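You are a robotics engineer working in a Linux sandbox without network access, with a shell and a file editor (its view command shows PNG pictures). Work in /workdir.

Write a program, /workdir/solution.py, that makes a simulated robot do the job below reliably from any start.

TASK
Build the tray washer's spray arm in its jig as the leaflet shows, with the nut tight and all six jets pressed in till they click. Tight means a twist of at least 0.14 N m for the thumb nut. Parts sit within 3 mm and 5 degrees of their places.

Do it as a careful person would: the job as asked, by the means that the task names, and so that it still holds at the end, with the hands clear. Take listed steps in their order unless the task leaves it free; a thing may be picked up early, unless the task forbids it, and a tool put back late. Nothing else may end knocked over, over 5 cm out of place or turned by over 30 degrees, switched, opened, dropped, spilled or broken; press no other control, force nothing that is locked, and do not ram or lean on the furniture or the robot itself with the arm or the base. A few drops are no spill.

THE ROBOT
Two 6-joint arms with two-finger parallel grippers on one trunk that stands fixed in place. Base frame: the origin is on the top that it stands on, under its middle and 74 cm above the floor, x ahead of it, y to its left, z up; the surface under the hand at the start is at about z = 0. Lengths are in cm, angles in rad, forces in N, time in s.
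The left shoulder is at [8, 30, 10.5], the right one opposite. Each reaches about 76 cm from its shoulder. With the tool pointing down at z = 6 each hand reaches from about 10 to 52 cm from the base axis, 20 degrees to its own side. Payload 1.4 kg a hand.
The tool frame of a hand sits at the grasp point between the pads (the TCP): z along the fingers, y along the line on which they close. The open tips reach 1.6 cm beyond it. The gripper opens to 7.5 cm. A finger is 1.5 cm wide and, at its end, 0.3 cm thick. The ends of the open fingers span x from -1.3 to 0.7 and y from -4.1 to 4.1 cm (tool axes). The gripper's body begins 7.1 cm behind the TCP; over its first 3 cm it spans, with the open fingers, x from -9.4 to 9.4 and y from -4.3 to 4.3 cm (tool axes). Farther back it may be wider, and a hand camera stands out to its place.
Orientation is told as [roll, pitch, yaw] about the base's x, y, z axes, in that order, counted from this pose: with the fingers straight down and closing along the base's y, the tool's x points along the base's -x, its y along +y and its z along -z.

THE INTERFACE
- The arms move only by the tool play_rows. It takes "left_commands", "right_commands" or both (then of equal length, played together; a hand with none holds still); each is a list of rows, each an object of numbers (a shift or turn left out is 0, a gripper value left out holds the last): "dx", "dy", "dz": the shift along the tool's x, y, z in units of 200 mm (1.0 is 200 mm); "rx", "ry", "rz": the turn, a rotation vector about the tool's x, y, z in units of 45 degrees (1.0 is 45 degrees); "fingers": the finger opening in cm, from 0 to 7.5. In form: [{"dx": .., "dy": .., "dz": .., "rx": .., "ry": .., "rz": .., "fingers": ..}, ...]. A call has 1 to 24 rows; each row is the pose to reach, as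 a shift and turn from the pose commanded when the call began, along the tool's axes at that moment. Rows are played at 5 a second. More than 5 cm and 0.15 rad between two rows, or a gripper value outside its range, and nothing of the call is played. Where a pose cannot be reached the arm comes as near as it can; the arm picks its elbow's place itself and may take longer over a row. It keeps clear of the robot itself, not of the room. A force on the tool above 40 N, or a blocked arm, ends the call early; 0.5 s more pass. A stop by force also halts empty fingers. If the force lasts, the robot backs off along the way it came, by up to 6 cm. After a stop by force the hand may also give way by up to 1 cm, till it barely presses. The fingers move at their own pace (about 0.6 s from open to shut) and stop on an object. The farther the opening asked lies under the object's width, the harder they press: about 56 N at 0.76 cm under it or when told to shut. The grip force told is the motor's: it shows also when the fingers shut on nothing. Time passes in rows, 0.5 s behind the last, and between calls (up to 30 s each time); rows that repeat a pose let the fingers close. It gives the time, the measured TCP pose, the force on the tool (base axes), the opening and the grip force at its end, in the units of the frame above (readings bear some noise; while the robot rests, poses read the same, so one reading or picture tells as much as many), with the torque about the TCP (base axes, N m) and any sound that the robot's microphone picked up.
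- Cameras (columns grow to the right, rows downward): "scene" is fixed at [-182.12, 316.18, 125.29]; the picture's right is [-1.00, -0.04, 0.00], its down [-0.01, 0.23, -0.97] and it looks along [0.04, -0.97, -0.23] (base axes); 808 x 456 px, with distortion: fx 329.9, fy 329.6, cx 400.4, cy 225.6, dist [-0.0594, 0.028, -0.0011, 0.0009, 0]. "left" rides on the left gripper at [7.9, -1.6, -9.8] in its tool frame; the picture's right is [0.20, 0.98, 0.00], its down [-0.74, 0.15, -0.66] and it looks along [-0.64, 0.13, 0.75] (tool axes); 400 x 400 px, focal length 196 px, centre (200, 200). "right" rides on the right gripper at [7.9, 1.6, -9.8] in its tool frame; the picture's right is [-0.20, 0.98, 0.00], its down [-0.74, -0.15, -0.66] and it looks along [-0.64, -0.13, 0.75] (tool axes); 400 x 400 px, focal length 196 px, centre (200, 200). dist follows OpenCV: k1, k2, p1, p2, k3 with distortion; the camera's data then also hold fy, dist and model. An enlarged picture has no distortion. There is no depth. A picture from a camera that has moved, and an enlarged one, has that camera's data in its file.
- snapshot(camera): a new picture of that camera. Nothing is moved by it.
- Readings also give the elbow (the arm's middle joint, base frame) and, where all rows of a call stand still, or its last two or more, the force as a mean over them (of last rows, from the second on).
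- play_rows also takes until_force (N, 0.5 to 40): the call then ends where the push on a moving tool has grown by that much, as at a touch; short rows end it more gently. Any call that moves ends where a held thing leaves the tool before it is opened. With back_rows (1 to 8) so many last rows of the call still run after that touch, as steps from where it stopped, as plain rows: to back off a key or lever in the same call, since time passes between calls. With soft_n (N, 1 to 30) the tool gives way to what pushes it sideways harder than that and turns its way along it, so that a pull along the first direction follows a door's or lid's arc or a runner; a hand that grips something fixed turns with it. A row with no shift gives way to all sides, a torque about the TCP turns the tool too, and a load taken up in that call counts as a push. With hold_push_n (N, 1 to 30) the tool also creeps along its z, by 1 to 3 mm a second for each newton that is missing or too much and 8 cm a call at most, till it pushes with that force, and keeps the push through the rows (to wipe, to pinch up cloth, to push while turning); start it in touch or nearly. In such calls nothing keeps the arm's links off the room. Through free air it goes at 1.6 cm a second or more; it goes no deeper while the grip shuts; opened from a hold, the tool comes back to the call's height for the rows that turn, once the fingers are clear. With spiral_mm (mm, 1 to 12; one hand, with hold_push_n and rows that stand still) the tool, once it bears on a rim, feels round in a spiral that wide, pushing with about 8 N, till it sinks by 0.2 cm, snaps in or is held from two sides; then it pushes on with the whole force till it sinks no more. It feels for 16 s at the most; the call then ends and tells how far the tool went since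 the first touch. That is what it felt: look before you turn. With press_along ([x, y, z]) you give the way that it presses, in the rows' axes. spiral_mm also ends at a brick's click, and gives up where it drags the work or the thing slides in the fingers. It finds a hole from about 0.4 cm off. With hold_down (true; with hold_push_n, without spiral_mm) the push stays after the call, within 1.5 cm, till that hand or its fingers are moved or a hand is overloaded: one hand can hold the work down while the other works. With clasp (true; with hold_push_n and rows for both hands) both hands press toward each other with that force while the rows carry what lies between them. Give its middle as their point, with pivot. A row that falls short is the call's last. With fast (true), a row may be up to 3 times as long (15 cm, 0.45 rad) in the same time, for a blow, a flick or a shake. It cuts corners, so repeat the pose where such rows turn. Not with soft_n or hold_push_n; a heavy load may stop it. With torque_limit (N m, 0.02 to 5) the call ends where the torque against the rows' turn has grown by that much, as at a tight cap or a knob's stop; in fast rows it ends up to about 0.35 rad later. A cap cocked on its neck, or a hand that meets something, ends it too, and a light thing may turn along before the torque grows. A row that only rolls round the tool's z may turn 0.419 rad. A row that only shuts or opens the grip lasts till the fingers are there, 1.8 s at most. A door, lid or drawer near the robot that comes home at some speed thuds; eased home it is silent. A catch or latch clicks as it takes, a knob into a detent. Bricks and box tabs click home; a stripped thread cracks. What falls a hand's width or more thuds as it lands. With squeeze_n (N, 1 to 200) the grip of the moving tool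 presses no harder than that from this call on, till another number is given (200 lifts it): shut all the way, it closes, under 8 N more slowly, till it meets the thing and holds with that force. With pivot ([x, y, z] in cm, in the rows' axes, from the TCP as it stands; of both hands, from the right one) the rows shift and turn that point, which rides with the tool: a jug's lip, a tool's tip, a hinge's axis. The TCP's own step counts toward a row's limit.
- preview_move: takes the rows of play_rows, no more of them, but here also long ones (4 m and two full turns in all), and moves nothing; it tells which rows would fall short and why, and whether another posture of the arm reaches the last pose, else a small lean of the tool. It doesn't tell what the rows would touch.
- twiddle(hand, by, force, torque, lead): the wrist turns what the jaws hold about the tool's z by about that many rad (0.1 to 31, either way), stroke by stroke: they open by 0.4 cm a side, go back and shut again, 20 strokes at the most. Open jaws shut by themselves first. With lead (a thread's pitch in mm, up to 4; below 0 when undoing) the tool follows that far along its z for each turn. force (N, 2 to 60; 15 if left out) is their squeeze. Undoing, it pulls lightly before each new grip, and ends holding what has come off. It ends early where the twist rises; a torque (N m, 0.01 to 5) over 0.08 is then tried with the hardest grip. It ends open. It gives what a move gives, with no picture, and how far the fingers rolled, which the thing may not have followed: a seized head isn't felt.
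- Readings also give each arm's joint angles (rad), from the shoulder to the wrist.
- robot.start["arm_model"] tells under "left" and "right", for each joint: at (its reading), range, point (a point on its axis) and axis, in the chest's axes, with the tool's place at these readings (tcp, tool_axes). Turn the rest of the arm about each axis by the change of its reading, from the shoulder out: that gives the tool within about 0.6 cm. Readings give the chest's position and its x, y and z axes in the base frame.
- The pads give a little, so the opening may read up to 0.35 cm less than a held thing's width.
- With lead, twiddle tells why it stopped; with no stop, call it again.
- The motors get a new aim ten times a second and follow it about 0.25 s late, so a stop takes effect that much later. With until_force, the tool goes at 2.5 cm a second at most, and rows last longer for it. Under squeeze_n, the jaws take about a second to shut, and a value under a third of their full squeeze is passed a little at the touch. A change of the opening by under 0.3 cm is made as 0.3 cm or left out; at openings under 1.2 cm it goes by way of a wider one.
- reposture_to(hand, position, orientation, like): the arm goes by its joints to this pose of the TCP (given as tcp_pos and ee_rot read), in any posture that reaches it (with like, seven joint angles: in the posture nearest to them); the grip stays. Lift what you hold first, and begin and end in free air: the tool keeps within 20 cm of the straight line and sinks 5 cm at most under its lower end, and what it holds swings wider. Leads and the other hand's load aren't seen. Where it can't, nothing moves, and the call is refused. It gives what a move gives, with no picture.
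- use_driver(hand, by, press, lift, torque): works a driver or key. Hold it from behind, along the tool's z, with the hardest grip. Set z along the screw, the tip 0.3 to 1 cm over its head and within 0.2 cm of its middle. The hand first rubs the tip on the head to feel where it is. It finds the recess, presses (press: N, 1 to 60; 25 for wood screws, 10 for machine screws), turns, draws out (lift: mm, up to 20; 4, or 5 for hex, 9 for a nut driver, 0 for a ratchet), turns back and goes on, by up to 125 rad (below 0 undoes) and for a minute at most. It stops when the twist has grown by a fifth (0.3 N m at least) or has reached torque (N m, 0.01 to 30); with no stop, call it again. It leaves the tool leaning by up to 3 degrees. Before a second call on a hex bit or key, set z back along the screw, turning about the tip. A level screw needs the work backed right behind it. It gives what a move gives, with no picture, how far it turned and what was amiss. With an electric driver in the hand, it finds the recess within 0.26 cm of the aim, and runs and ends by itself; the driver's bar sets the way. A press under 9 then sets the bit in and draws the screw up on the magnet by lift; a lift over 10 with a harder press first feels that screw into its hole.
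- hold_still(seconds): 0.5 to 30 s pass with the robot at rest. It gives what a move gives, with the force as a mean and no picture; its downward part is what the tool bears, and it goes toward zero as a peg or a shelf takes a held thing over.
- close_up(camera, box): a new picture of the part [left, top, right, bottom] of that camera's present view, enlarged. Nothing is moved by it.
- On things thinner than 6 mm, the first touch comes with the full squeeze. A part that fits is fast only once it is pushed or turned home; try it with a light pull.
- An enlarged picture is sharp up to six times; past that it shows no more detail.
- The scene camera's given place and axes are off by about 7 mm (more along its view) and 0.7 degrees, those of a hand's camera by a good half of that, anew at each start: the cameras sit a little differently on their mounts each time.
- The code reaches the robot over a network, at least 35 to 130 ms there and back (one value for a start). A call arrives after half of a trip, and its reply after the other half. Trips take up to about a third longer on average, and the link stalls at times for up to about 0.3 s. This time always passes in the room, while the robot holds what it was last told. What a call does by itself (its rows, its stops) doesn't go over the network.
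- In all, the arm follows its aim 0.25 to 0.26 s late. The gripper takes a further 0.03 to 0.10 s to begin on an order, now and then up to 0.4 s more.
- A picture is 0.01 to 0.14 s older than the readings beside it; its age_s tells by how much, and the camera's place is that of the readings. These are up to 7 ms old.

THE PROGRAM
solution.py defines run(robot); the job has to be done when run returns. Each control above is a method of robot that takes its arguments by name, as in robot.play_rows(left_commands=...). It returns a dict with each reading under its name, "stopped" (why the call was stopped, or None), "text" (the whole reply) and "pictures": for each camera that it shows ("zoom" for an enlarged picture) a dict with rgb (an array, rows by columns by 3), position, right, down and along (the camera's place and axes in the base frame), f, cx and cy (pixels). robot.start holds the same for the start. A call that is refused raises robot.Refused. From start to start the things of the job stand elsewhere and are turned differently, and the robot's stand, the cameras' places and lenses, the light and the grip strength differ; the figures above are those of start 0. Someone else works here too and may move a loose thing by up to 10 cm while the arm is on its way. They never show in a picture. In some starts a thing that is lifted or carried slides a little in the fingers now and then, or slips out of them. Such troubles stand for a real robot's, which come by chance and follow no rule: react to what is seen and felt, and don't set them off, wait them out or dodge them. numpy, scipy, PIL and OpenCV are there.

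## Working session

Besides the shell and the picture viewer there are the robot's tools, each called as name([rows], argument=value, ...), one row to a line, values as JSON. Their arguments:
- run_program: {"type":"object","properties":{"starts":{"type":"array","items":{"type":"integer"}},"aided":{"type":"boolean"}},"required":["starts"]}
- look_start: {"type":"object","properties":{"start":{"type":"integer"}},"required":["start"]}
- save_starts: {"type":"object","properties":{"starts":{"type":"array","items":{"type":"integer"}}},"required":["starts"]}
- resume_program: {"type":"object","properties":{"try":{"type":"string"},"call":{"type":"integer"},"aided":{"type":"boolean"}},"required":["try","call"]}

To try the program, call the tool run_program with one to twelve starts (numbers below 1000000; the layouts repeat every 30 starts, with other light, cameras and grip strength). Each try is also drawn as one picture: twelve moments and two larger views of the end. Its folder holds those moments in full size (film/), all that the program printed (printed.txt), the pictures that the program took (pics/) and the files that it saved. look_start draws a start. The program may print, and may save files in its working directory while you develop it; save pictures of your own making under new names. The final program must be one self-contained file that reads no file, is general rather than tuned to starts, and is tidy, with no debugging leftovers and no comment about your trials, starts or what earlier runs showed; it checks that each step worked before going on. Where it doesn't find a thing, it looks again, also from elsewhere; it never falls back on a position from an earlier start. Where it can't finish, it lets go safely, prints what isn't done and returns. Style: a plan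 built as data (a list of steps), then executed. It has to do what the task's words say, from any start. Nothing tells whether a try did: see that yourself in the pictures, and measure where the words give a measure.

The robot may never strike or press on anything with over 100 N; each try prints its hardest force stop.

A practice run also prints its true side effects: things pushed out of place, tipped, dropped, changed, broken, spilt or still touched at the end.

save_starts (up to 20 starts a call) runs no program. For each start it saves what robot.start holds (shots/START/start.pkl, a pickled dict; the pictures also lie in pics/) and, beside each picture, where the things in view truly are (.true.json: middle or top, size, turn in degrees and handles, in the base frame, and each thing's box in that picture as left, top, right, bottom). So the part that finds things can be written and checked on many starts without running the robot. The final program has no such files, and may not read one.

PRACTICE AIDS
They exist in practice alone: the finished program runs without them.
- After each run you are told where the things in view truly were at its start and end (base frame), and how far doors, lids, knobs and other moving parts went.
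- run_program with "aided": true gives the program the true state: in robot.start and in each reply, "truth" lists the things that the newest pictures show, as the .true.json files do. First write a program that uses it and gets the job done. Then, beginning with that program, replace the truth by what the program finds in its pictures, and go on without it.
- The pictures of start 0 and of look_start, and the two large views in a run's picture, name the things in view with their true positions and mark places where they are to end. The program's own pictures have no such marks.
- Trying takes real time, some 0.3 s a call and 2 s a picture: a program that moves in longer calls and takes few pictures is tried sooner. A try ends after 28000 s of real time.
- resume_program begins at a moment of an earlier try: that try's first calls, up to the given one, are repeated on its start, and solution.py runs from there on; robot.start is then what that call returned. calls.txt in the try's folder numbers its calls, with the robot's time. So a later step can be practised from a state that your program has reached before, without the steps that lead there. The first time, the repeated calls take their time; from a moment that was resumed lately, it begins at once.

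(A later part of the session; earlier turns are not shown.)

```bash
cd /workdir && cat src/e_finding.py
```

```text
# ------------------------------------------------------------------------------------------------
# Finding things in the pictures of a survey
# ------------------------------------------------------------------------------------------------

def calibrate_joints(belief, arms, pictures):
    """Estimates the joints' offsets from points of the room that show in two pictures."""
    sift, features = cv2.SIFT_create(contrastThreshold=0.02), []
    for picture in pictures:
        grey = cv2.cvtColor(picture.rgb, cv2.COLOR_RGB2GRAY)
        points, marks = sift.detectAndCompute(grey, picture.room().astype(np.uint8))
        features.append((picture.rays(np.array([p.pt for p in points]).reshape(-1, 2)), marks))
    matches = []
    for (i, (a, marks_a)), (j, (b, marks_b)) in itertools.combinations(enumerate(features), 2):
        if min(len(a), len(b)) > 5 and norm((pictures[i].camera - pictures[j].camera)[:3, 3]) > 3:
            pairs = cv2.BFMatcher().knnMatch(marks_a, marks_b, 2)
            good = [m for m, second in pairs if m.distance < 0.72 * second.distance]
            if len(good) > 5:
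                matches += [np.r_[i, j, a[m.queryIdx], b[m.trainIdx]] for m in good]
    matches = np.array(matches)

    def misses():
        cameras = np.array([picture.camera for picture in pictures])
        first, second = cameras[matches[:, 0].astype(int)], cameras[matches[:, 1].astype(int)]
        a = (first[:, :3, :3] @ matches[:, 2:5, None])[..., 0]
        b = (second[:, :3, :3] @ matches[:, 5:8, None])[..., 0]
        base = unit(first[:, :3, 3] - second[:, :3, 3])
        lines = np.c_[(np.cross(base, a)[:, None] @ second[:, :3, :2])[:, 0],
                      (np.cross(base, b)[:, None] @ first[:, :3, :2])[:, 0]]
        return pictures[0].f * np.sum(np.cross(base, a) * b, axis=1) / norm(lines, axis=1)

    estimates = [estimate for arm in arms for estimate in (arm.stand, arm.offset, arm.mount)]
    belief.absorb(lambda: misses() / 8, estimates, widths=(4, 2, 1, 0.5, 0.25, 0.2, 0.2))
    for arm in arms:
        arm.offset.loosen(0.008)


CELL = 0.4
GRID = np.stack(np.meshgrid(np.arange(-12, 88, CELL), np.arange(-80, 80, CELL), 1.0, indexing="ij"),
                axis=-1)[:, :, 0].astype(np.float32)


class TopView:
    """Pictures laid over a grid on the table, each weighed by how well it shows a cell."""

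    def __init__(self, pictures):
        self.pictures, self.pixels, self.weights = pictures, [], []
        for picture in pictures:
            points = carry(inv(picture.camera).astype(np.float32), GRID)
            pixels = picture.project(points).astype(np.float32)
            seen = picture.inside(pixels) & (points[..., 2] > 3)
            seen &= sample(picture.room().astype(np.uint8), pixels) > 0
            self.pixels.append(pixels)
            self.weights.append(seen * (30 / norm(points, axis=-1)) ** 4)

    def mean(self, images, doubt=0.01):
        """The mean of one image for each picture; nan in an image leaves that pixel out."""
        total, weight = 0, doubt
        for image, pixels, weights in zip(images, self.pixels, self.weights):
            values = sample(image, pixels)
            total = total + weights * np.nan_to_num(values)
            weight = weight + weights * np.isfinite(values)
        return total / weight

    def within(self, corners, margin):
        """The cells that lie within the outline of some points."""
        cells = (corners[:, :2] - GRID[0, 0, :2]) / CELL
        mask = np.zeros(GRID.shape[:2], np.uint8)
        cv2.fillConvexPoly(mask, cv2.convexHull(np.round(cells[:, ::-1]).astype(np.int32, order="C")), 1)
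        return cv2.distanceTransform(1 - mask, cv2.DIST_L2, 3) * CELL <= margin

    def matches(self, image, boxes, yaws, count):
        """The best (x, y, yaw) for a pattern of boxes (x0, x1, y0, y1, weight)."""
        xs, ys = np.meshgrid(*[np.arange(-62, 63) * CELL] * 2, indexing="ij")
        found = []
        for yaw in yaws:
            u, v = xs * np.cos(yaw) + ys * np.sin(yaw), ys * np.cos(yaw) - xs * np.sin(yaw)
            masks = [((u >= x0) & (u <= x1) & (v >= y0) & (v <= y1), weight)
                     for x0, x1, y0, y1, weight in boxes]
            pattern = sum(weight * mask / mask.sum() for mask, weight in masks)
            scores = cv2.filter2D(image, -1, pattern.astype(np.float32))
            for _ in range(2):
                cell = np.unravel_index(scores.argmax(), scores.shape)
                found.append((scores[cell], *GRID[cell][:2], yaw))
                cv2.circle(scores, (int(cell[1]), int(cell[0])), 20, -1, -1)
        best = []
        for _, x, y, yaw in sorted(found, reverse=True):
            if all(np.hypot(x - a, y - b) > 4 or abs(np.sin(yaw - c)) > 0.3 for a, b, c in best):
                best.append((x, y, yaw))
        return best[:count]


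def framed(length, width):
    """The pattern of a rectangle with free table round it."""
    a, b = length / 2, width / 2
    return [(-a, a, -b, b, 1), (-a, a, b + 0.6, b + 2, -0.35), (-a, a, -b - 2, -b - 0.6, -0.35),
            (a + 0.6, a + 2, -b, b, -0.15), (-a - 2, -a - 0.6, -b, b, -0.15)]


PATTERNS = {"jig": framed(30, 8), "tube": framed(36, 2.6), "holder": framed(15.2, 10),
            "leaflet": [(-9, -4, -21, 21, 1), (-12, -10, -21, 21, -0.5),
                        (-11, -7, 22, 24, -0.25), (-11, -7, -24, -22, -0.25)]}


BERTH = {"leaflet": 1.0, "pole": 0.3}       # extra room to keep from things

# Spreads along and about x, y and z: of a first sighting, and of what may happen to a thing unseen.
ROUGHLY = np.array([0.7, 0.7, 0.4, 0.06, 0.06, 0.3])
NUDGED = np.array([0.4, 0.4, 0.1, 0.02, 0.02, 0.1])
SLID = np.array([0.3, 0.03, 0.3, 0.01, 0.2, 0.02])
SHAKEN = np.array([0.05, 0.05, 0.02, 0.002, 0.002, 0.003])


class Scene:
    """All that is known of the arms and the things."""

    def __init__(self, start):
        self.belief = Belief()
        self.arms = [Arm(self.belief, start, name) for name in ("left", "right")]
        self.things = [Thing(self.belief, "pole", np.eye(4), 1e-3)]
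        self.things += [Thing(self.belief, "foot", shift(*arm.foot[:2, 3]), 1e-3)
                        for arm in self.arms]
        self.table = None
        for arm in self.arms:
            tones = Picture(arm, start["pictures"][arm.name]).table_tones()
            arm.cast[1:] = np.clip(tones[1:] - (-0.29, 0.03), -0.08, 0.08)
            arm.view = Picture(arm, start["pictures"][arm.name])
            self.measure_fingers(arm.view)

    def every(self, *kinds):
        return [thing for thing in self.things if thing.kind in kinds]

    def one(self, kind):
        return next(iter(self.every(kind)), None)

    def floor(self, spot):
        """The height of the top that a thing at this spot lies on."""
        tops = [(self.one("jig"), 0.6, PLATE), (self.one("holder"), 1.2, 2.4)]
        return max([top for thing, height, top in tops if thing and thing.shape.distance(
            carry(inv(thing.pose), [[spot[0], spot[1], height]]))[0] < 0], default=0.0)

    def blockers(self, picture, shape, T, but=()):
        """The shapes, with their poses in the camera's frame, that may hide one at this pose."""
        back, middle, found = inv(picture.camera), carry(T, shape.middle), picture.gripper()
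        for other in self.things:
            place = back @ other.pose
            centre = carry(place, other.shape.middle)
            nearest = middle * np.clip(centre @ middle / (middle @ middle), 0, 1)
            if other not in but and norm(centre - nearest) < other.shape.radius + shape.radius:
                found.append((other.shape, place))
        return found

    def relation(self, picture, thing):
        """The pose of a thing in the camera's frame as a function, and what it depends on."""
        arm = picture.arm
        if thing.hand is arm:
            return lambda: inv(arm.mount.value) @ thing.value, [arm.mount, thing]
        return lambda: inv(picture.camera) @ thing.pose, arm.estimates + [thing]

    def fit(self, picture, thing):
        picture.arm.wander(picture.joints)
        relation, estimates = self.relation(picture, thing)
        T = relation()
        doubt = 2 * self.belief.doubt(relation, estimates) + np.diag(np.repeat([0.04, 0.004], 3) ** 2)
        return (Fit.best if picture.enlarged else Fit)(
            picture, thing.shape, COLOURS.get(thing.kind), T, doubt,
            self.blockers(picture, thing.shape, T, [thing]))

    def accept(self, picture, thing, fit):
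        relation, estimates = self.relation(picture, thing)
        residuals = fit.residuals()
        self.belief.absorb(lambda: residuals(relation()), estimates)

    def measure(self, picture, thing, least=0.5, slack=None):
        """Improves the estimates by a picture of a thing; tells whether it was there.  If it is not
        quite where it should be, it is taken to have moved by some slack."""
        fit = self.fit(picture, thing)
        if slack is not None and (fit.quality <= least or fit.strain > 14):
            kept = self.belief.covariance.copy()
            thing.stir(slack)
            second = self.fit(picture, thing)
            if second.quality > max(least, fit.quality - 0.02):
                fit = second
            else:
                self.belief.covariance = kept
        if fit.quality > least:
            self.accept(picture, thing, fit)
        return fit.quality > least

    def measure_fingers(self, picture):
        mount = picture.arm.mount
        fit = Fit(picture, gripper_shape(picture.gap), None, inv(mount.value),
                  self.belief.doubt(lambda: inv(mount.value), [mount]), [])
        if fit.quality > 0.5:
            residuals = fit.residuals()
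            self.belief.absorb(lambda: residuals(inv(mount.value)), [mount])
        return fit.quality > 0.5

    def best_views(self, pictures, shape, place):
        """The pictures that show a good part of a thing, the best first."""
        ranked = []
        for picture in pictures:
            T = inv(picture.camera) @ place
            points = carry(T, shape.points[::1 + len(shape.points) // 80])
            seen = picture.inside(picture.project(points)) & (points[:, 2] > 3)
            for other, where in self.blockers(picture, shape, T):
                if other is not shape:
                    seen &= ~other.hides(carry(inv(where), points), inv(where)[:3, 3], 0)
            if seen.mean() > 0.3:
                ranked.append((seen.mean() ** 2 * picture.f / norm(points.mean(0)), picture))
        return [picture for _, picture in sorted(ranked, key=lambda entry: -entry[0])]

    def find_large(self, pictures):
        """Finds those of the large things that are not known yet."""
        top = TopView(pictures)
        taken = top.mean([2 * p.shows("grey") - 1 for p in pictures]).astype(np.float32) / 2
        if self.table is None:
            bare = (cv2.blur(taken, (9, 9)) < -0.35).astype(np.uint8)
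            _, labels, sizes, _ = cv2.connectedComponentsWithStats(bare)
            large = (sizes[labels, cv2.CC_STAT_AREA] > 2500) & (bare > 0)
            self.table = top.within(GRID[large], 2.5)
        for kind, pattern in PATTERNS.items():
            if self.one(kind):
                continue
            for thing in self.things:
                taken[top.within(thing.corners, 0.5)] = -0.1
            yaws = np.arange(0, 2 * PI if kind == "leaflet" else PI, PI / 45)
            thing, tried = Thing(self.belief, kind, np.eye(4), 1.0), []
            spread = (1.2, 1.2, 0.01 if kind in ("jig", "tube") else 0.3, 0.002, 0.002, 0.04)
            for x, y, yaw in top.matches(taken, pattern, yaws, 3):
                thing.put(resting(kind, x, y, yaw), spread)
                views = self.best_views(pictures, thing.shape, thing.pose)
                fits = [self.fit(picture, thing).quality for picture in views[:4]]
                tried.append((sum(fits) / max(len(fits), 2), thing.pose, views))
            quality, place, views = max(tried, key=lambda entry: entry[0])
            say("#", kind, np.array([t[0] for t in tried]))
            if quality > 0.35:
                thing.put(place, spread)
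                self.things.append(thing)
                got = [self.measure(picture, thing, 0.4) for picture in views[:12]]
                say("#  ", np.array(got) * 1)

    def unexplained(self, picture, colour, but=()):
        """How far pixels are of a colour; nan where the gripper or a known thing is in view."""
        back = inv(picture.camera)
        known = [(thing.shape, back @ thing.pose) for thing in self.things if thing not in but
                 and (thing.kind != "jig" or colour in ("white", "black"))]
        return np.where(picture.room() & ~picture.cover(known, 2), picture.shows(colour), np.nan)

    def recognise(self, pictures, kinds, spot, reach, but=()):
        """The (quality, kind, pose) of the small thing that shows within reach of a spot."""
        colour, guesses, floor = COLOURS[kinds[0]], [], self.floor(spot)
        views = []
        for picture in pictures:
            share = picture.shows(colour)
            open_share = self.unexplained(picture, colour, but)
            views.append((picture, np.where(np.isnan(open_share), 0.3 * share - 0.3, 2 * share - 1)
                          .astype(np.float32), inv(picture.camera)))
        for kind in kinds:
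            for yaw in YAWS[kind]:
                score, shape, spots = 0.0, SHAPES[kind], []
                place = resting(kind, spot[0], spot[1], yaw, floor)
                middle = carry(place, shape.middle)
                for picture, signs, back in views:
                    scale = picture.f / norm(carry(back, middle))
                    area, step = picture.best_overlap(signs, shape, back @ place, reach * scale)
                    score += area / scale ** 2
                    spots.append(picture.ground(picture.project(carry(back, middle)) + step, middle[2]))
                guesses.append((score, kind, yaw, spots[0] - middle + [spot[0], spot[1], 0]))
        tried, (picture, _, back) = [], views[0]
        for score, kind, yaw, (x, y, _) in sorted(guesses, key=lambda guess: -guess[0]):
            if len(tried) < 4 and all(kind != t[1] or np.cos(yaw - t[3]) < 0.8 for t in tried):
                place = resting(kind, x, y, yaw, self.floor((x, y)))
                root = np.kron(np.eye(2), place[:3, :3].T) * (0.3, 0.3, 0.4, 0.06, 0.06, 0.15)
                fit = Fit(picture, SHAPES[kind], colour, back @ place, root @ root.T,
                          self.blockers(picture, SHAPES[kind], back @ place, but))
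                share = max(score, 0) / max(max(guess[0] for guess in guesses), 1e-6)
                tried.append((fit.quality * share, kind, place, yaw))
        say("#   ", ["%s %.2f %d" % (t[1], t[0], np.degrees(t[3])) for t in tried])
        return max(tried, key=lambda entry: entry[0])[:3]

    def identify(self, picture, thing):
        """Finds anew of which kind a small thing is, and how it lies, from a close picture."""
        kinds = [kind for kind in COLOURS if COLOURS[kind] == COLOURS[thing.kind]]
        _, thing.kind, place = self.recognise([picture], kinds, thing.middle, 1.5, [thing])
        thing.shape, tried = SHAPES[thing.kind], []
        for raised, tilt, handicap in ((0, 0.005, 1), (0.4, 0.2, 0.9)):
            spread = (0.4, 0.4, 0.02 + raised, tilt, tilt, 0.15)
            thing.put(shift(z=raised) @ place, spread)
            fit = self.fit(picture, thing)
            tried.append((handicap * fit.quality, fit, thing.value, spread))
        quality, fit, place, spread = max(tried, key=lambda entry: entry[0])
        thing.put(place, spread)
        thing.stir((1, 1, 0, 0, 0, 0.5))
        if quality > 0.5:
            self.accept(picture, thing, fit)
        return quality > 0.5

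    def find_small(self, pictures, colours):
        """Adds the small things of these colours that show and are not known yet."""
        top = TopView(pictures)
        allowed = self.table.copy()
        for thing in self.every("pole", "foot", "leaflet"):
            allowed &= ~top.within(thing.corners, 0.5)
        for colour in colours:
            left, kinds = allowed.copy(), [k for k in COLOURS if COLOURS[k] == colour]
            for _ in range(12):
                missing = [k for k in kinds if len(self.every(k)) < COUNTS[k]]
                if not missing:
                    break
                votes = top.mean([self.unexplained(p, colour) for p in pictures]).astype(np.float32)
                if colour in ("white", "black"):
                    votes = cv2.blur(votes, (6, 6)) - 1.5 * cv2.blur(votes, (21, 21))
                else:
                    votes = cv2.blur(votes, (3, 3))
                cell = np.unravel_index((votes * left).argmax(), votes.shape)
                spot = GRID[cell].astype(float)
                if votes[cell] * left[cell] < 0.15:
                    break
                left &= norm(GRID - spot, axis=-1) > 1.2
                views = self.best_views(pictures, SHAPES["nut"], shift(*spot[:2], self.floor(spot)))
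                if views:
                    quality, kind, place = self.recognise(views[:3], kinds, spot, 2.0)
                    say("#", colour, spot, round(votes[cell], 2), kind, round(quality, 2))
                    if quality > 0.35:
                        self.things.append(Thing(self.belief, kind, place, ROUGHLY))

    def missing(self):
        """The colours of which a part is not known."""
        return list(dict.fromkeys(COLOURS[k] for k in COUNTS if len(self.every(k)) < COUNTS[k]))

    def loose(self):
        return [t for t in self.every("tube", *COUNTS) if t.seat is None and t.hand is None]

    def is_gone(self, picture, thing):
        """Whether the picture shows a thing's place well, but not its colour there."""
        T = inv(picture.camera) @ thing.pose
        middle = carry(T, thing.shape.middle)
        if middle[2] < 5 or norm(middle) > 35 or not picture.inside(picture.project(middle), 15):
            return False
        whole = picture.cover([(thing.shape, T)])
        nearer = [(shape, place) for shape, place in self.blockers(picture, thing.shape, T, [thing])
                  if shape.hides(carry(inv(place) @ T, thing.shape.points[::10]),
                                 inv(place)[:3, 3], 0).mean() > 0.2]
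        free = whole & picture.room() & ~picture.cover(nearer)
        return (free.sum() > 0.6 * whole.sum()
                and picture.shows(COLOURS.get(thing.kind, "grey"))[free].mean() < 0.25)

    def review(self, pictures):
        """Brings what is known up to date with some pictures of the camera's whole view."""
        for picture in pictures:
            for thing in self.every("jig", "tube", "holder"):
                if thing.hand is None and self.best_views([picture], thing.shape, thing.pose):
                    self.measure(picture, thing, 0.55)
            for thing in self.loose():
                if self.is_gone(picture, thing):
                    say("# gone", thing.kind, thing.middle)
                    self.things.remove(thing)
        if not all(map(self.one, PATTERNS)):
            self.find_large(pictures)
        if self.missing():
            self.find_small(pictures, self.missing())

    def clearance(self, arm, joints, gaps, load=None, but=()):
        """For each posture, the room that the arm leaves to the table, and to the things."""
        links = arm.chain.links(joints + arm.offset.value)
        stand = arm.stand.value @ inv(arm.foot)
        tools = stand @ links[-1] @ arm.chain.tool
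        points, opening, spare = arm.body
        points = points + np.broadcast_to(gaps, len(joints))[:, None, None] * opening
        if load is not None:
            extra = carry(load.value, load.shape.points[::1 + len(load.shape.points) // 150])
            points = np.concatenate([points, np.broadcast_to(extra, (len(joints),) + extra.shape)], 1)
            spare = np.r_[spare, np.zeros(len(extra))]
        points = points @ tools[:, :3, :3].transpose(0, 2, 1) + tools[:, None, :3, 3]
        elbow, bend = arm.chain.point[2:4]
        balls = [(links[3], arm.chain.wrist), (links[2], bend), (links[2], (elbow + bend) / 2)]
        balls = np.stack([(stand @ link @ np.r_[point, 1])[:, :3] for link, point in balls], 1)
        points, spare = np.concatenate([points, balls], 1), np.r_[spare, 5, 5, 5]
        room = np.full(len(joints), 5.0)
        for thing in self.things:
            if thing.hand is None and thing not in but:
                corners, grown = thing.corners, 3 + spare[:, None]
                near = ((points > corners.min(0) - grown) & (points < corners.max(0) + grown)).all(-1)
                which, point = np.nonzero(near)
                if len(which):
                    distance = thing.shape.distance(carry(inv(thing.pose), points[which, point]))
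                    np.minimum.at(room, which, distance - spare[point] - BERTH.get(thing.kind, 0))
        return (points[..., 2] - spare).min(1), room
```

```bash
cd /workdir && cat src/f_planning.py src/g_moving.py
```

```text
# ------------------------------------------------------------------------------------------------
# Grasps, seats, and the choice among them
# ------------------------------------------------------------------------------------------------

DOWN = turn(Y * PI)
LIFT = 3.5                                      # the straight way down to a grasp and up from it

# tool and held are the tool's poses in the thing's frame before and after the fingers shut; with
# a final grasp the thing can be fitted, the others only serve to lay it somewhere else.
Grasp = collections.namedtuple("Grasp", "tool held width cost final")


def make_grasp(kind, x, z, yaw, lean, width, cost=0.0, final=False, askew=0.0, lowest=0.25):
    """A grasp of a lying thing at (x, 0, z); a lean above 0 lifts the camera, one below lowers it."""
    hand = DOWN @ turn(Y * lean) @ pose(-PAD)
    ends = carry(hand, [(FINGER[0, 1], 0, TIP), (FINGER[0, 2], 0, TIP)])
    centre = inv(resting(kind, 0, 0, 0)) @ shift(x, 0, max(z, lowest - ends[:, 2].min()))
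    tool, held = (centre @ turn(Z * (yaw + by)) @ hand for by in (askew, 0))
    return Grasp(tool, held, width, cost + 1.5 * lean ** 2 + 3 * abs(askew), final)


def is_clean(grasp, shape):
    """Whether the fingers meet nothing of a shape that is wider than what they are to hold."""
    edges = gripper_shape(grasp.width + 0.4).points
    return shape.distance(carry(grasp.held, edges)).min() > 0.12


@functools.lru_cache(maxsize=None)
def grasps(kind):
    make, found = functools.partial(make_grasp, kind), []
    leans, both = (0, -0.2, 0.2, -0.4, 0.4, -0.6, -0.75), (0, PI)
    if kind in ("axle", "ring", "nut"):
        z, width = {"axle": (3.4, 1.6), "ring": (0.6, 3.4), "nut": (1.1, 3.04)}[kind]
        for yaw, lean in itertools.product(np.arange(24) * PI / 12, leans):
            found.append(make(0, z, yaw, lean, width, final=abs(lean) < (0.1 if kind == "nut" else 0.5)))
    elif kind == "tube":
        for x, yaw, lean in itertools.product((0, -2.5, 2.5, -5, 5, -8, 8), both, leans[:5]):
            found.append(make(x, 1.3, yaw, lean, TUBE_SIDE, abs(x) / 3, abs(x) < 6))
    elif kind == "stopper":
        for yaw, lean in itertools.product(both, leans):
            if yaw and abs(lean) < 0.5:
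                found.append(make(-0.95 - 0.5 * max(-lean, 0), 0.94, yaw, lean, 2.56, final=True))
            if not yaw and lean < -0.5:
                found.append(make(-1.05, 0.94, yaw, lean, 2.56, final=True))
            for askew in (0, -0.4, 0.4):
                found.append(make(1.4, 0.94, yaw, lean, 1.91, 0.4, askew=askew))
                found.append(make(2.3, 0.94, yaw, lean, 1.91, 0.6, askew=askew))
                found.append(make(-0.6, 0.94, yaw, lean, 2.56, 0.2, askew=askew))
            found.append(make(0.9, 0.94, yaw + PI / 2, lean, 4.8, 0.8))
    else:
        size = JETS[kind]
        radius, length = size["radius"], size["length"] + JET_HEIGHT
        for yaw, lean in [(PI, -0.55), (PI, -0.65), (PI, -0.73), (0, 0.5), (0, 0.6)]:
            found.append(make(0.3, radius, yaw, lean, 2 * radius, 2.2 - 4 * abs(lean), True))
        for yaw, lean in itertools.product(both, leans):
            for askew, z in ((0, radius), (0, radius + 0.35), (-0.4, radius), (0.4, radius)):
                found.append(make(0.05, z, yaw, lean, 2 * radius, 2 * (z - radius), askew=askew))
            found.append(make(1.2 - length / 2, radius, yaw + PI / 2, lean, length, 1.0))
    return [grasp for grasp in found if is_clean(grasp, SHAPES[kind])]


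class Seat:
    """Where a part ends: its pose on a base, about the axis of a pivot, and how it gets there.

    The part may be turned about its z by any of the turns, and goes in along way, a direction in
    its frame.  clear, mouth and stop are lengths before the end: there it is free of everything,
    there it has to be in line, and there a light push ends.  A firm fit goes on under a hard push."""

    def __init__(self, base, place, turns, way, clear, mouth=None, stop=0.0, pivot=None, firm=False):
        self.base, self.pivot, self.place, self.turns = base, pivot or base, place, turns
        self.way, self.clear, self.mouth, self.stop = way, clear, mouth or clear, stop
        self.firm, self.limit = firm, 0.12 if firm else stop + 0.3

    def pose(self, angle, before=0.0):
        frame = pose(self.pivot.pose[:3, 3], self.base.pose[:3, :3])
        return frame @ self.place @ turn(Z * angle) @ pose(-before * self.way)

    @property
    def direction(self):
        return self.pose(0)[:3, :3] @ self.way

    @property
    def things(self):
        return list(dict.fromkeys([self.base, self.pivot]))


def seats_for(scene, kind):
    """The seats of a kind of part that are still free."""
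    jig, axle, tube = (scene.one(name) for name in ("jig", "axle", "tube"))
    any_turn = np.arange(24) * PI / 12
    if kind == "axle":
        seats = [Seat(jig, shift(z=PLATE), np.arange(4) * PI / 2, -Z, 1.0)]
    elif kind == "ring":
        seats = [Seat(jig, shift(z=1.4), any_turn, -Z, 5.4, 3.9, pivot=axle)]
    elif kind == "tube":
        seats = [Seat(jig, shift(z=SEAT - PLATE), (0, PI), -Z, 4.2, 2.7, pivot=axle)]
    elif kind == "nut":
        seats = [Seat(jig, shift(z=5.3), any_turn, -Z, 1.5, stop=0.75, pivot=axle)]
    elif kind == "stopper":
        seats = [Seat(tube, turn(Z * end) @ shift(-TUBE_END, 0, TUBE_SIDE / 2), (0,), X, PLUG,
                      stop=PLUG - 0.5, firm=True) for end in (0, PI)]
    else:
        length = JETS[kind]["length"]
        seats = [Seat(tube, shift(x, 0, TUBE_SIDE), any_turn, -Z, length, stop=length - 0.7, firm=True)
                 for x in HOLES[kind]]
    taken = [thing.pose[:3, 3] for thing in scene.every(kind) if thing.seat]
    return [seat for seat in seats if all(norm(seat.pose(0)[:3, 3] - spot) > 2.5 for spot in taken)]


Move = collections.namedtuple("Move", "cost arm grasp spot")
NO_MOVE = Move(np.inf, None, None, None)


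def cheapest(entries):
    return min(entries, key=lambda entry: entry[0])


class Planner:
    """Chooses the hand and the grasp for a part, and where to lay it down if none leads home."""

    def __init__(self, scene):
        self.scene = scene

    def rate(self, arm, tools, gaps, retreat, but, quick=False, push=None):
        """The cost of bringing the tool to each pose from that pose plus a retreat; inf if it fails."""
        away = tools.copy()
        away[:, :3, 3] += retreat
        joints, joints_away = arm.joints_for(tools), arm.joints_for(away)
        room = np.minimum(arm.chain.room(joints), arm.chain.room(joints_away))
        if push is not None:
            room = np.minimum(room, arm.chain.room(joints + arm.chain.lead(joints, push)) + 0.1)
        costs = np.where(room > 0.04, 2 * ramp(room, 0.35, 0) ** 2, np.inf)
        chosen = np.flatnonzero(np.isfinite(costs) & (not quick))
        for some in np.array_split(chosen, 1 + len(chosen) // 200) if len(chosen) else ():
            gap = np.broadcast_to(gaps, len(tools))[some]
            checks = [(joints, gap + 0.8), (joints, gap), ((joints + joints_away) / 2, gap + 0.8),
                      (joints_away, gap + 0.8)]
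            table, things = np.min([self.scene.clearance(arm, q[some], g, but=but)
                                    for q, g in checks], axis=0)
            costs[some] += np.where((table > 0.1) & (things > 0.03),
                                    3 * ramp(things, 0.7, 0) ** 2, np.inf)
        return costs

    def at_places(self, arm, thing, places, chosen, after=False, quick=False):
        """The costs of taking or laying down a thing, for each of the places and grasps."""
        tools = places[:, None] @ np.array([g.held if after else g.tool for g in chosen])
        gaps = np.tile([g.width for g in chosen], len(places))
        costs = self.rate(arm, tools.reshape(-1, 4, 4), gaps, LIFT * Z, [thing], quick)
        return costs.reshape(len(places), -1)

    def at_seat(self, arm, thing, seat, holds, widths):
        """The costs of fitting a thing, for each of the seat's turns and each hold."""
        tools = np.array([seat.pose(angle) for angle in seat.turns])[:, None] @ holds
        costs = self.rate(arm, tools.reshape(-1, 4, 4), np.tile(widths, len(tools)),
                          -seat.direction * (seat.clear + 0.6), [thing],
                          push=28 * seat.direction if seat.firm else None)
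        return costs.reshape(len(tools), -1)

    def free_spots(self, thing):
        """Places on the table to lay a thing down, and a cost for how crowded each is."""
        points = GRID[::7, ::7][cv2.erode(self.scene.table.astype(np.uint8),
                                          np.ones((31, 31)))[::7, ::7] > 0].astype(float)
        points = points[(points[:, 0] > 12) & (points[:, 0] < 52)]
        yaws = np.arange(12) * PI / 6 if thing.kind in RESTING or thing.kind == "tube" else [0]
        places = np.array([resting(thing.kind, x, y, yaw) for x, y, _ in points for yaw in yaws])
        outline = thing.shape.points[::1 + len(thing.shape.points) // 25]
        outline = (outline @ places[:, :3, :3].transpose(0, 2, 1) + places[:, None, :3, 3])
        others = [(other.shape, other.pose) for other in self.scene.things if other is not thing]
        room = np.min([shape.distance(carry(inv(place), outline.reshape(-1, 3)))
                       for shape, place in others + [(SITE, self.scene.one("jig").pose)]], axis=0)
        room = room.reshape(len(places), -1).min(1)
        return places[room > 2], 1.5 * ramp(room[room > 2], 6, 2)

    def homeward(self, thing, seats):
        """For each arm, the cost of fitting a thing with each grasp; without seats, a guess."""
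        table, home = grasps(thing.kind), {}
        final = np.flatnonzero([g.final for g in table])
        holds, widths = np.array([table[i].held for i in final]), [table[i].width for i in final]
        for arm in self.scene.arms:
            costs = [self.at_seat(arm, thing, seat, holds, widths).min(0) for seat in seats]
            home[arm] = np.full(len(table), np.inf)
            home[arm][final] = np.min(costs, axis=0) if seats else 0
            home[arm] += [g.cost for g in table]
        return home

    def plan(self, thing, seats=()):
        """The best Move toward one of the seats; without seats, toward a free spot."""
        table, home = grasps(thing.kind), self.homeward(thing, seats)
        take = {arm: self.at_places(arm, thing, thing.pose[None], table)[0] for arm in home}
        for arm, tried in thing.tried:
            take[arm] = take[arm] + [2 * np.exp(-norm((g.tool - tried)[:3, :3]) ** 2 / 0.3) for g in table]
        direct = cheapest(Move((take[arm] + home[arm]).min(), arm,
                               table[(take[arm] + home[arm]).argmin()], None) for arm in home)
        say("# plan", thing.kind, thing.middle, "take", np.array([take[a].min() for a in home]), "home",
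            np.array([home[a].min() for a in home]), "direct", direct.cost)
        if seats and direct.cost < 3.5:
            return direct
        ways = [(take[arm][i] + grasp.cost, arm, grasp) for arm in home for i, grasp in enumerate(table)]
        return cheapest([self.detour(thing, ways, home), direct if seats else NO_MOVE])

    def detour(self, thing, ways, home):
        """The best Move to a spot on the table, given the (cost, arm, grasp) of each way to hold a
        thing now, and the costs of the grasps at home."""
        places, crowding = self.free_spots(thing)
        onward = [(home[arm][i], arm, grasp) for arm in home for i, grasp in enumerate(grasps(thing.kind))]

        def legs(options, some, after, quick):
            rows = [(np.full(len(some), np.inf), None, None)]
            for arm in self.scene.arms:
                chosen = sorted((way for way in options if way[1] is arm and np.isfinite(way[0])),
                                key=lambda way: way[0])[:16]
                if chosen:
                    there = self.at_places(arm, thing, places[some], [way[2] for way in chosen],
                                           after, quick)
                    rows += [(way[0] + there[:, k], *way[1:]) for k, way in enumerate(chosen)]
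            costs = np.array([row[0] for row in rows])
            return costs.min(0), [rows[k][1:] for k in costs.argmin(0)]

        def totals(some, quick):
            (first, how), (second, _) = legs(ways, some, True, quick), legs(onward, some, False, quick)
            nearer = 20 + 0.2 * norm(places[some, :2, 3] - (25, 0), axis=1)
            way = 0.01 * norm(places[some, :3, 3] - thing.middle, axis=1)
            return first + np.minimum(second, nearer) + crowding[some] + way + 2, how

        rough, best = totals(np.arange(len(places)), True)[0], NO_MOVE
        order = np.argsort(rough)[:min(240, np.isfinite(rough).sum())]
        for some in np.split(order, range(24, len(order), 24)) if len(order) else ():
            if rough[some[0]] > best.cost - 0.5:
                break
            costs, how = totals(some, False)
            k = costs.argmin()
            best = cheapest([best, Move(costs[k], *how[k], places[some[k]])])
        return best

    def stroke(self, nut, hold):
        """The arm that can turn the nut farthest in one stroke, and the turns of that stroke."""
        turns, found = -0.11 * np.arange(115), []
        tools = np.array([nut.seat.pose(angle) for angle in turns]) @ hold
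        for arm in self.scene.arms:
            good = self.rate(arm, tools, 4.0, 2 * Z, [nut, *self.scene.every("tube")]) < 0.8
            for run in np.split(np.arange(len(turns)), np.flatnonzero(np.diff(good)) + 1):
                reach = norm((tools[0] - arm.foot)[:2, 3])
                found.append((abs(reach - 30) / 10 - len(run) * good[run[0]], arm, turns[run]))
        return cheapest(found)[1:]

    def opening(self, arm, thing, grasp):
        """The opening of the fingers that leaves the most room to a thing and its neighbours."""
        spare = np.arange(0.4, 2.1, 0.2)
        joints = np.tile(arm.joints_for(thing.pose @ grasp.tool), (len(spare), 1))
        room = self.scene.clearance(arm, joints, grasp.width + spare, but=[thing])[1]
        return min(grasp.width + spare[np.minimum(room + 0.1, spare / 2).argmax()], 7.5)

    def best_seat(self, arm, thing, seats):
        """The (cost, seat, turn) at which a held thing is fitted best."""
        found = []
        for seat in seats:
            costs = self.at_seat(arm, thing, seat, inv(thing.value)[None], [thing.grasp.width])[:, 0]
            found.append((costs.min(), seat, seat.turns[costs.argmin()]))
        return cheapest(found)

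    def viewpoint(self, thing, distances=(7, 10, 15)):
        """The arm, and the pose of its tool, that give a good look at a thing."""
        options = list(itertools.product(np.arange(16) * PI / 8, (0, 0.3, -0.3, -0.6), distances))
        tools = np.array([pose(thing.middle) @ turn(Z * yaw) @ DOWN @ turn(Y * lean)
                          @ shift(-1.5, 0, -distance) for yaw, lean, distance in options])
        found, outline = [], carry(thing.pose, thing.shape.points[::1 + len(thing.shape.points) // 40])
        for arm in self.scene.arms:
            joints = arm.joints_for(tools)
            usable = np.flatnonzero(arm.chain.room(joints) > 0.05)
            if not len(usable):
                continue
            room = np.min(self.scene.clearance(arm, joints[usable], 6.0), axis=0)
            for k in usable[room > 1.5]:
                eye = (tools[k] @ arm.mount.value)[:3, 3]
                hidden = sum(other.shape.hides(carry(inv(other.pose), outline),
                                               carry(inv(other.pose), eye), -0.05).mean()
                             for other in self.scene.things if other is not thing
                             and norm(other.middle - thing.middle) < other.shape.radius + 8)
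                steep = unit(eye - thing.middle)[2]
                found.append((0.15 * options[k][2] + 4 * abs(steep - 0.9) + 6 * hidden
                              + 0.2 * abs(joints[k] - arm.joints).max(), arm, tools[k]))
        return min(found, key=lambda entry: entry[0], default=(0, None, None))[1:]

    def route(self, arm, goal, gap, load):
        """Postures that lead from the present one to a goal with room all round; None if none do."""
        start, rng = arm.joints, np.random.default_rng(0)
        ends = np.min(self.scene.clearance(arm, np.array([start, goal]), gap, load), axis=0)

        def judge(vias):
            path = rows_along(arm.chain, [start, *vias, goal], 2.5)
            if arm.chain.room(np.array(vias)).min() < min(0.0, arm.chain.room(start)):
                return np.inf, vias
            room = np.min(self.scene.clearance(arm, path, gap, load), axis=0)
            steps = np.arange(len(path))
            wanted = np.minimum(3, np.minimum(ends[0] + 0.8 * (steps + 1), ends[1] + 0.8 * steps[::-1]))
            lack = np.maximum(wanted - room, 0)
            return 0.1 * len(path) + np.sum(lack ** 2) + 100 * (room < 0.4 * wanted - 0.1).any(), vias

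        raised = np.eye(6)[1]
        options = [[start - a * raised, goal - b * raised]
                   for a, b in ((0, 0), (0.2, 0), (0, 0.2), (0.2, 0.2), (0.45, 0.45))]
        best = judge(options[0])
        if best[0] > 0.1 * len(rows_along(arm.chain, [start, goal], 2.5)) + 0.2:
            tucked = [np.r_[q[0], -0.2, 1.8, 1.2, PI / 2, q[5]] for q in (start, goal)]
            options.append([options[3][0], *tucked, options[3][1]])
            best = cheapest(map(judge, options))
        for attempt in range(150):
            if best[0] < (8 if attempt < 30 else 100):
                break
            vias = best[1] if len(best[1]) > 2 else [best[1][0], sum(best[1]) / 2, best[1][1]]
            shaken = [q + rng.normal(0, 0.25, 6) * (rng.random() < 0.5) for q in vias]
            best = cheapest([best, judge(shaken)])
        say("# route", round(best[0], 1), attempt, len(best[1]), ends)
        return rows_along(arm.chain, [start, *best[1], goal], 3.5) if best[0] < 100 else None


def rows_along(chain, postures, step):
    """Postures along a polygon, no more than a step and 0.13 rad of the tool apart."""
    rows = []
    for a, b in zip(postures, postures[1:]):
        tools = chain.forward(np.linspace(a, b, 9))
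        shifts = norm(np.diff(tools[:, :3, 3], axis=0), axis=1)
        turns = norm(np.diff(tools[:, :3, :3], axis=0), axis=(1, 2)) / np.sqrt(2)
        count = int(np.ceil(8 * max(shifts.max() / step, turns.max() / 0.125) - 1e-6))
        rows += list(np.linspace(a, b, count + 1)[1:])
    return np.array(rows or [postures[-1]])


# ------------------------------------------------------------------------------------------------
# Moving and looking
# ------------------------------------------------------------------------------------------------

class Trouble(Exception):
    """An attempt has failed; the job may go on with another one."""


# Poses of the survey: reach, bearing (inward from the arm's foot), height, lean of the tool.
SURVEY = [(20, -0.3, 15, 0), (20, 0.3, 15, 0), (20, 0.85, 15, 0), (20, 1.35, 15, 0),
          (26, 1.1, 22, -0.4), (26, 0.55, 22, -0.4), (26, 0, 22, -0.4), (26, -0.55, 22, -0.4),
          (26, -1.1, 22, -0.4), (20, -1.4, 15, 0), (20, -0.85, 15, 0)]
PARKED = SURVEY[-1]


class Body:
    """The robot with what it knows: moves the arms and takes pictures."""

    def __init__(self, robot):
        self.robot, self.scene = robot, Scene(robot.start)
        self.planner, self.arms = Planner(self.scene), self.scene.arms
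        self.heard, self.surveys = "", 0

    def call(self, control, **arguments):
        reply = getattr(self.robot, control)(**arguments)
        if "left_tcp_pos" in reply:
            for arm in self.arms:
                arm.note(reply)
                arm.wander(arm.joints)
        self.heard += "".join(line for line in reply["text"].splitlines() if line.startswith("heard"))
        return reply

    def load(self, arm):
        return next((thing for thing in self.scene.things if thing.hand is arm), None)

    def play(self, arm, postures, gap=None, rest=1, start=None, **options):
        """Moves the motors' aim as from a posture, the present one if none is given, through some
        others; gives the reason if the arm was stopped."""
        start = arm.joints if start is None else start
        poses, origin = list(arm.chain.forward(np.array(postures))), arm.chain.forward(start)
        poses += poses[-1:] * rest
        arm.aim = arm.aim + postures[-1] - start
        for first in range(0, len(poses), 22):
            steps = [six(inv(origin) @ T) / np.repeat([20, PI / 4], 3) for T in poses[first:first + 22]]
            rows = [dict(zip(("dx", "dy", "dz", "rx", "ry", "rz"), step.tolist())) for step in steps]
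            if gap is not None:
                rows = [dict(row, fingers=float(np.clip(gap, 0, 7.5))) for row in rows]
            stopped = self.call("play_rows", **{arm.name + "_commands": rows}, **options)["stopped"]
            if stopped or "hold_push_n" in options:
                arm.aim = arm.joints + arm.chain.lead(arm.joints, -arm.force)
                return stopped
            origin = poses[first:first + 22][-1]
        return None

    def bear(self, arm, aim):
        """Sets the motors' aim, which leads the arm while it pushes."""
        return self.play(arm, rows_along(arm.chain, [arm.aim, aim], 2.0), start=arm.aim)

    def ease(self, arm):
        """Takes the push off the tool."""
        for _ in range(3):
            if abs((arm.aim - arm.joints) * Chain.STIFFNESS).max() > 70:
                self.bear(arm, arm.joints)

    def set_fingers(self, arm, gap, **options):
        self.play(arm, [arm.joints], gap, rest=2, **options)

    def step_to(self, arm, target, stride=1.5, **options):
        """One straight move of the tool toward a true pose."""
        here = arm.pose
        way = six(inv(here) @ target)
        count = int(max(norm(way[:3]) / stride, norm(way[3:]) / 0.1)) + 1
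        postures = arm.joints_for(np.array([between(here, target, (k + 1) / count)
                                            for k in range(count)]))
        if arm.chain.room(postures).min() < -0.3:
            raise Trouble("a pose is out of reach")
        play, base = arm.play, arm.joints[0]
        for posture in postures:
            if abs(posture[0] - base - play) > 0.0006:
                play = -np.sign(posture[0] - base - play) * arm.PLAY
            base = posture[0] = posture[0] - play
        return self.play(arm, postures, **options)

    def glide(self, arm, target, within=0.1, rounds=5, **options):
        """Moves the tool straight to a true pose, and makes up for where it falls short."""
        for _ in range(rounds):
            miss = six(inv(arm.pose) @ target)
            if norm(miss[:3]) < within and norm(miss[3:]) < 0.005 + within / 10:
                break
            stopped = self.step_to(arm, target, **options)
            if stopped:
                return stopped
        return None

    def travel(self, arm, target, gap=None, within=0.4):
        """Takes the tool to a true pose round all that is in the way, the other arm parked."""
        self.park(next(other for other in self.arms if other is not arm))
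        self.swing_to(arm, arm.joints_for(target), gap)
        if self.glide(arm, target, within, rounds=2):
            raise Trouble("the arm has met something")

    def swing_to(self, arm, goal, gap=None):
        path = self.planner.route(arm, goal, max(arm.gap, gap or 0), self.load(arm))
        if path is None:
            raise Trouble("there is no free way for the arm")
        if self.play(arm, path, gap):
            raise Trouble("the arm was stopped on its way")

    def survey_posture(self, arm, reach, bearing, height, lean):
        return arm.chain.inverse(shift(*arm.foot[:2, 3], height) @ turn(-Z * arm.side * bearing)
                                 @ shift(reach) @ DOWN @ turn(Y * lean))

    def park(self, arm):
        goal = self.survey_posture(arm, *PARKED)
        if abs(goal - arm.joints).max() > 0.2:
            self.swing_to(arm, goal)

    def snap(self, arm):
        return Picture(arm, self.call("snapshot", camera=arm.name)["pictures"][arm.name])

    def zoom(self, arm, points, border=0.8):
        """An enlarged picture of some points in the base frame, with a border round them."""
        view = arm.view
        points = carry(inv(arm.pose @ arm.mount.value), points)
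        pixels = view.project(points)
        low, high = pixels.min(0), pixels.max(0)
        size = np.clip(max(high - low) + 2 * border * view.f / max(points[:, 2].mean(), 5),
                       view.size / 5.5, view.size)
        corner = np.clip((low + high - size) / 2, 0, view.size - size)
        box = [int(value) for value in (*corner, *(corner.astype(int) + int(size)))]
        return Picture(arm, self.call("close_up", camera=arm.name, box=box)["pictures"]["zoom"])

    def calibrate_camera(self, arm):
        """Finds where a camera truly sits from its view of the fingers at two openings."""
        for gap in (3.0, 7.5):
            self.set_fingers(arm, gap)
            self.set_fingers(arm, gap)
            ends = carry(arm.pose, [(0, side * gap / 2, z) for side in (-1, 1) for z in (TIP, -4)])
            self.scene.measure_fingers(self.zoom(arm, ends, 1.2))

    def first_survey(self):
        """Looks over the whole table with both hands, to learn the arms' errors and find the things."""
        scene, pictures = self.scene, []
        for arm in self.arms:
            for place in SURVEY:
                goal = self.survey_posture(arm, *place)
                self.play(arm, rows_along(arm.chain, [arm.joints, goal], 4), 7.5)
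                if place is SURVEY[0]:
                    self.calibrate_camera(arm)
                pictures.append(self.snap(arm))
        pictures += [arm.view for arm in self.arms]
        calibrate_joints(scene.belief, self.arms, pictures)
        for arm, foot in zip(self.arms, scene.every("foot")):
            foot.value = shift(*arm.stand.value[:2, 3])
        scene.find_large(pictures)
        scene.find_small(pictures, scene.missing())

    def survey(self, enough):
        """Looks over the table again, each time from other places, till enough() has been found."""
        self.surveys += 1
        farther, aside = ((0, 0), (7, 0.25), (-3, -0.25))[self.surveys % 3]
        for arm in self.arms:
            self.park(next(other for other in self.arms if other is not arm))
            pictures = []
            for reach, bearing, height, lean in SURVEY:
                goal = self.survey_posture(arm, reach + farther, bearing + aside, height, lean)
                if np.min(self.scene.clearance(arm, goal[None], 7.5)) > 1.5:
                    self.swing_to(arm, goal, 7.5)
                    pictures.append(self.snap(arm))
            self.scene.review(pictures)
            if enough():
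                return
```

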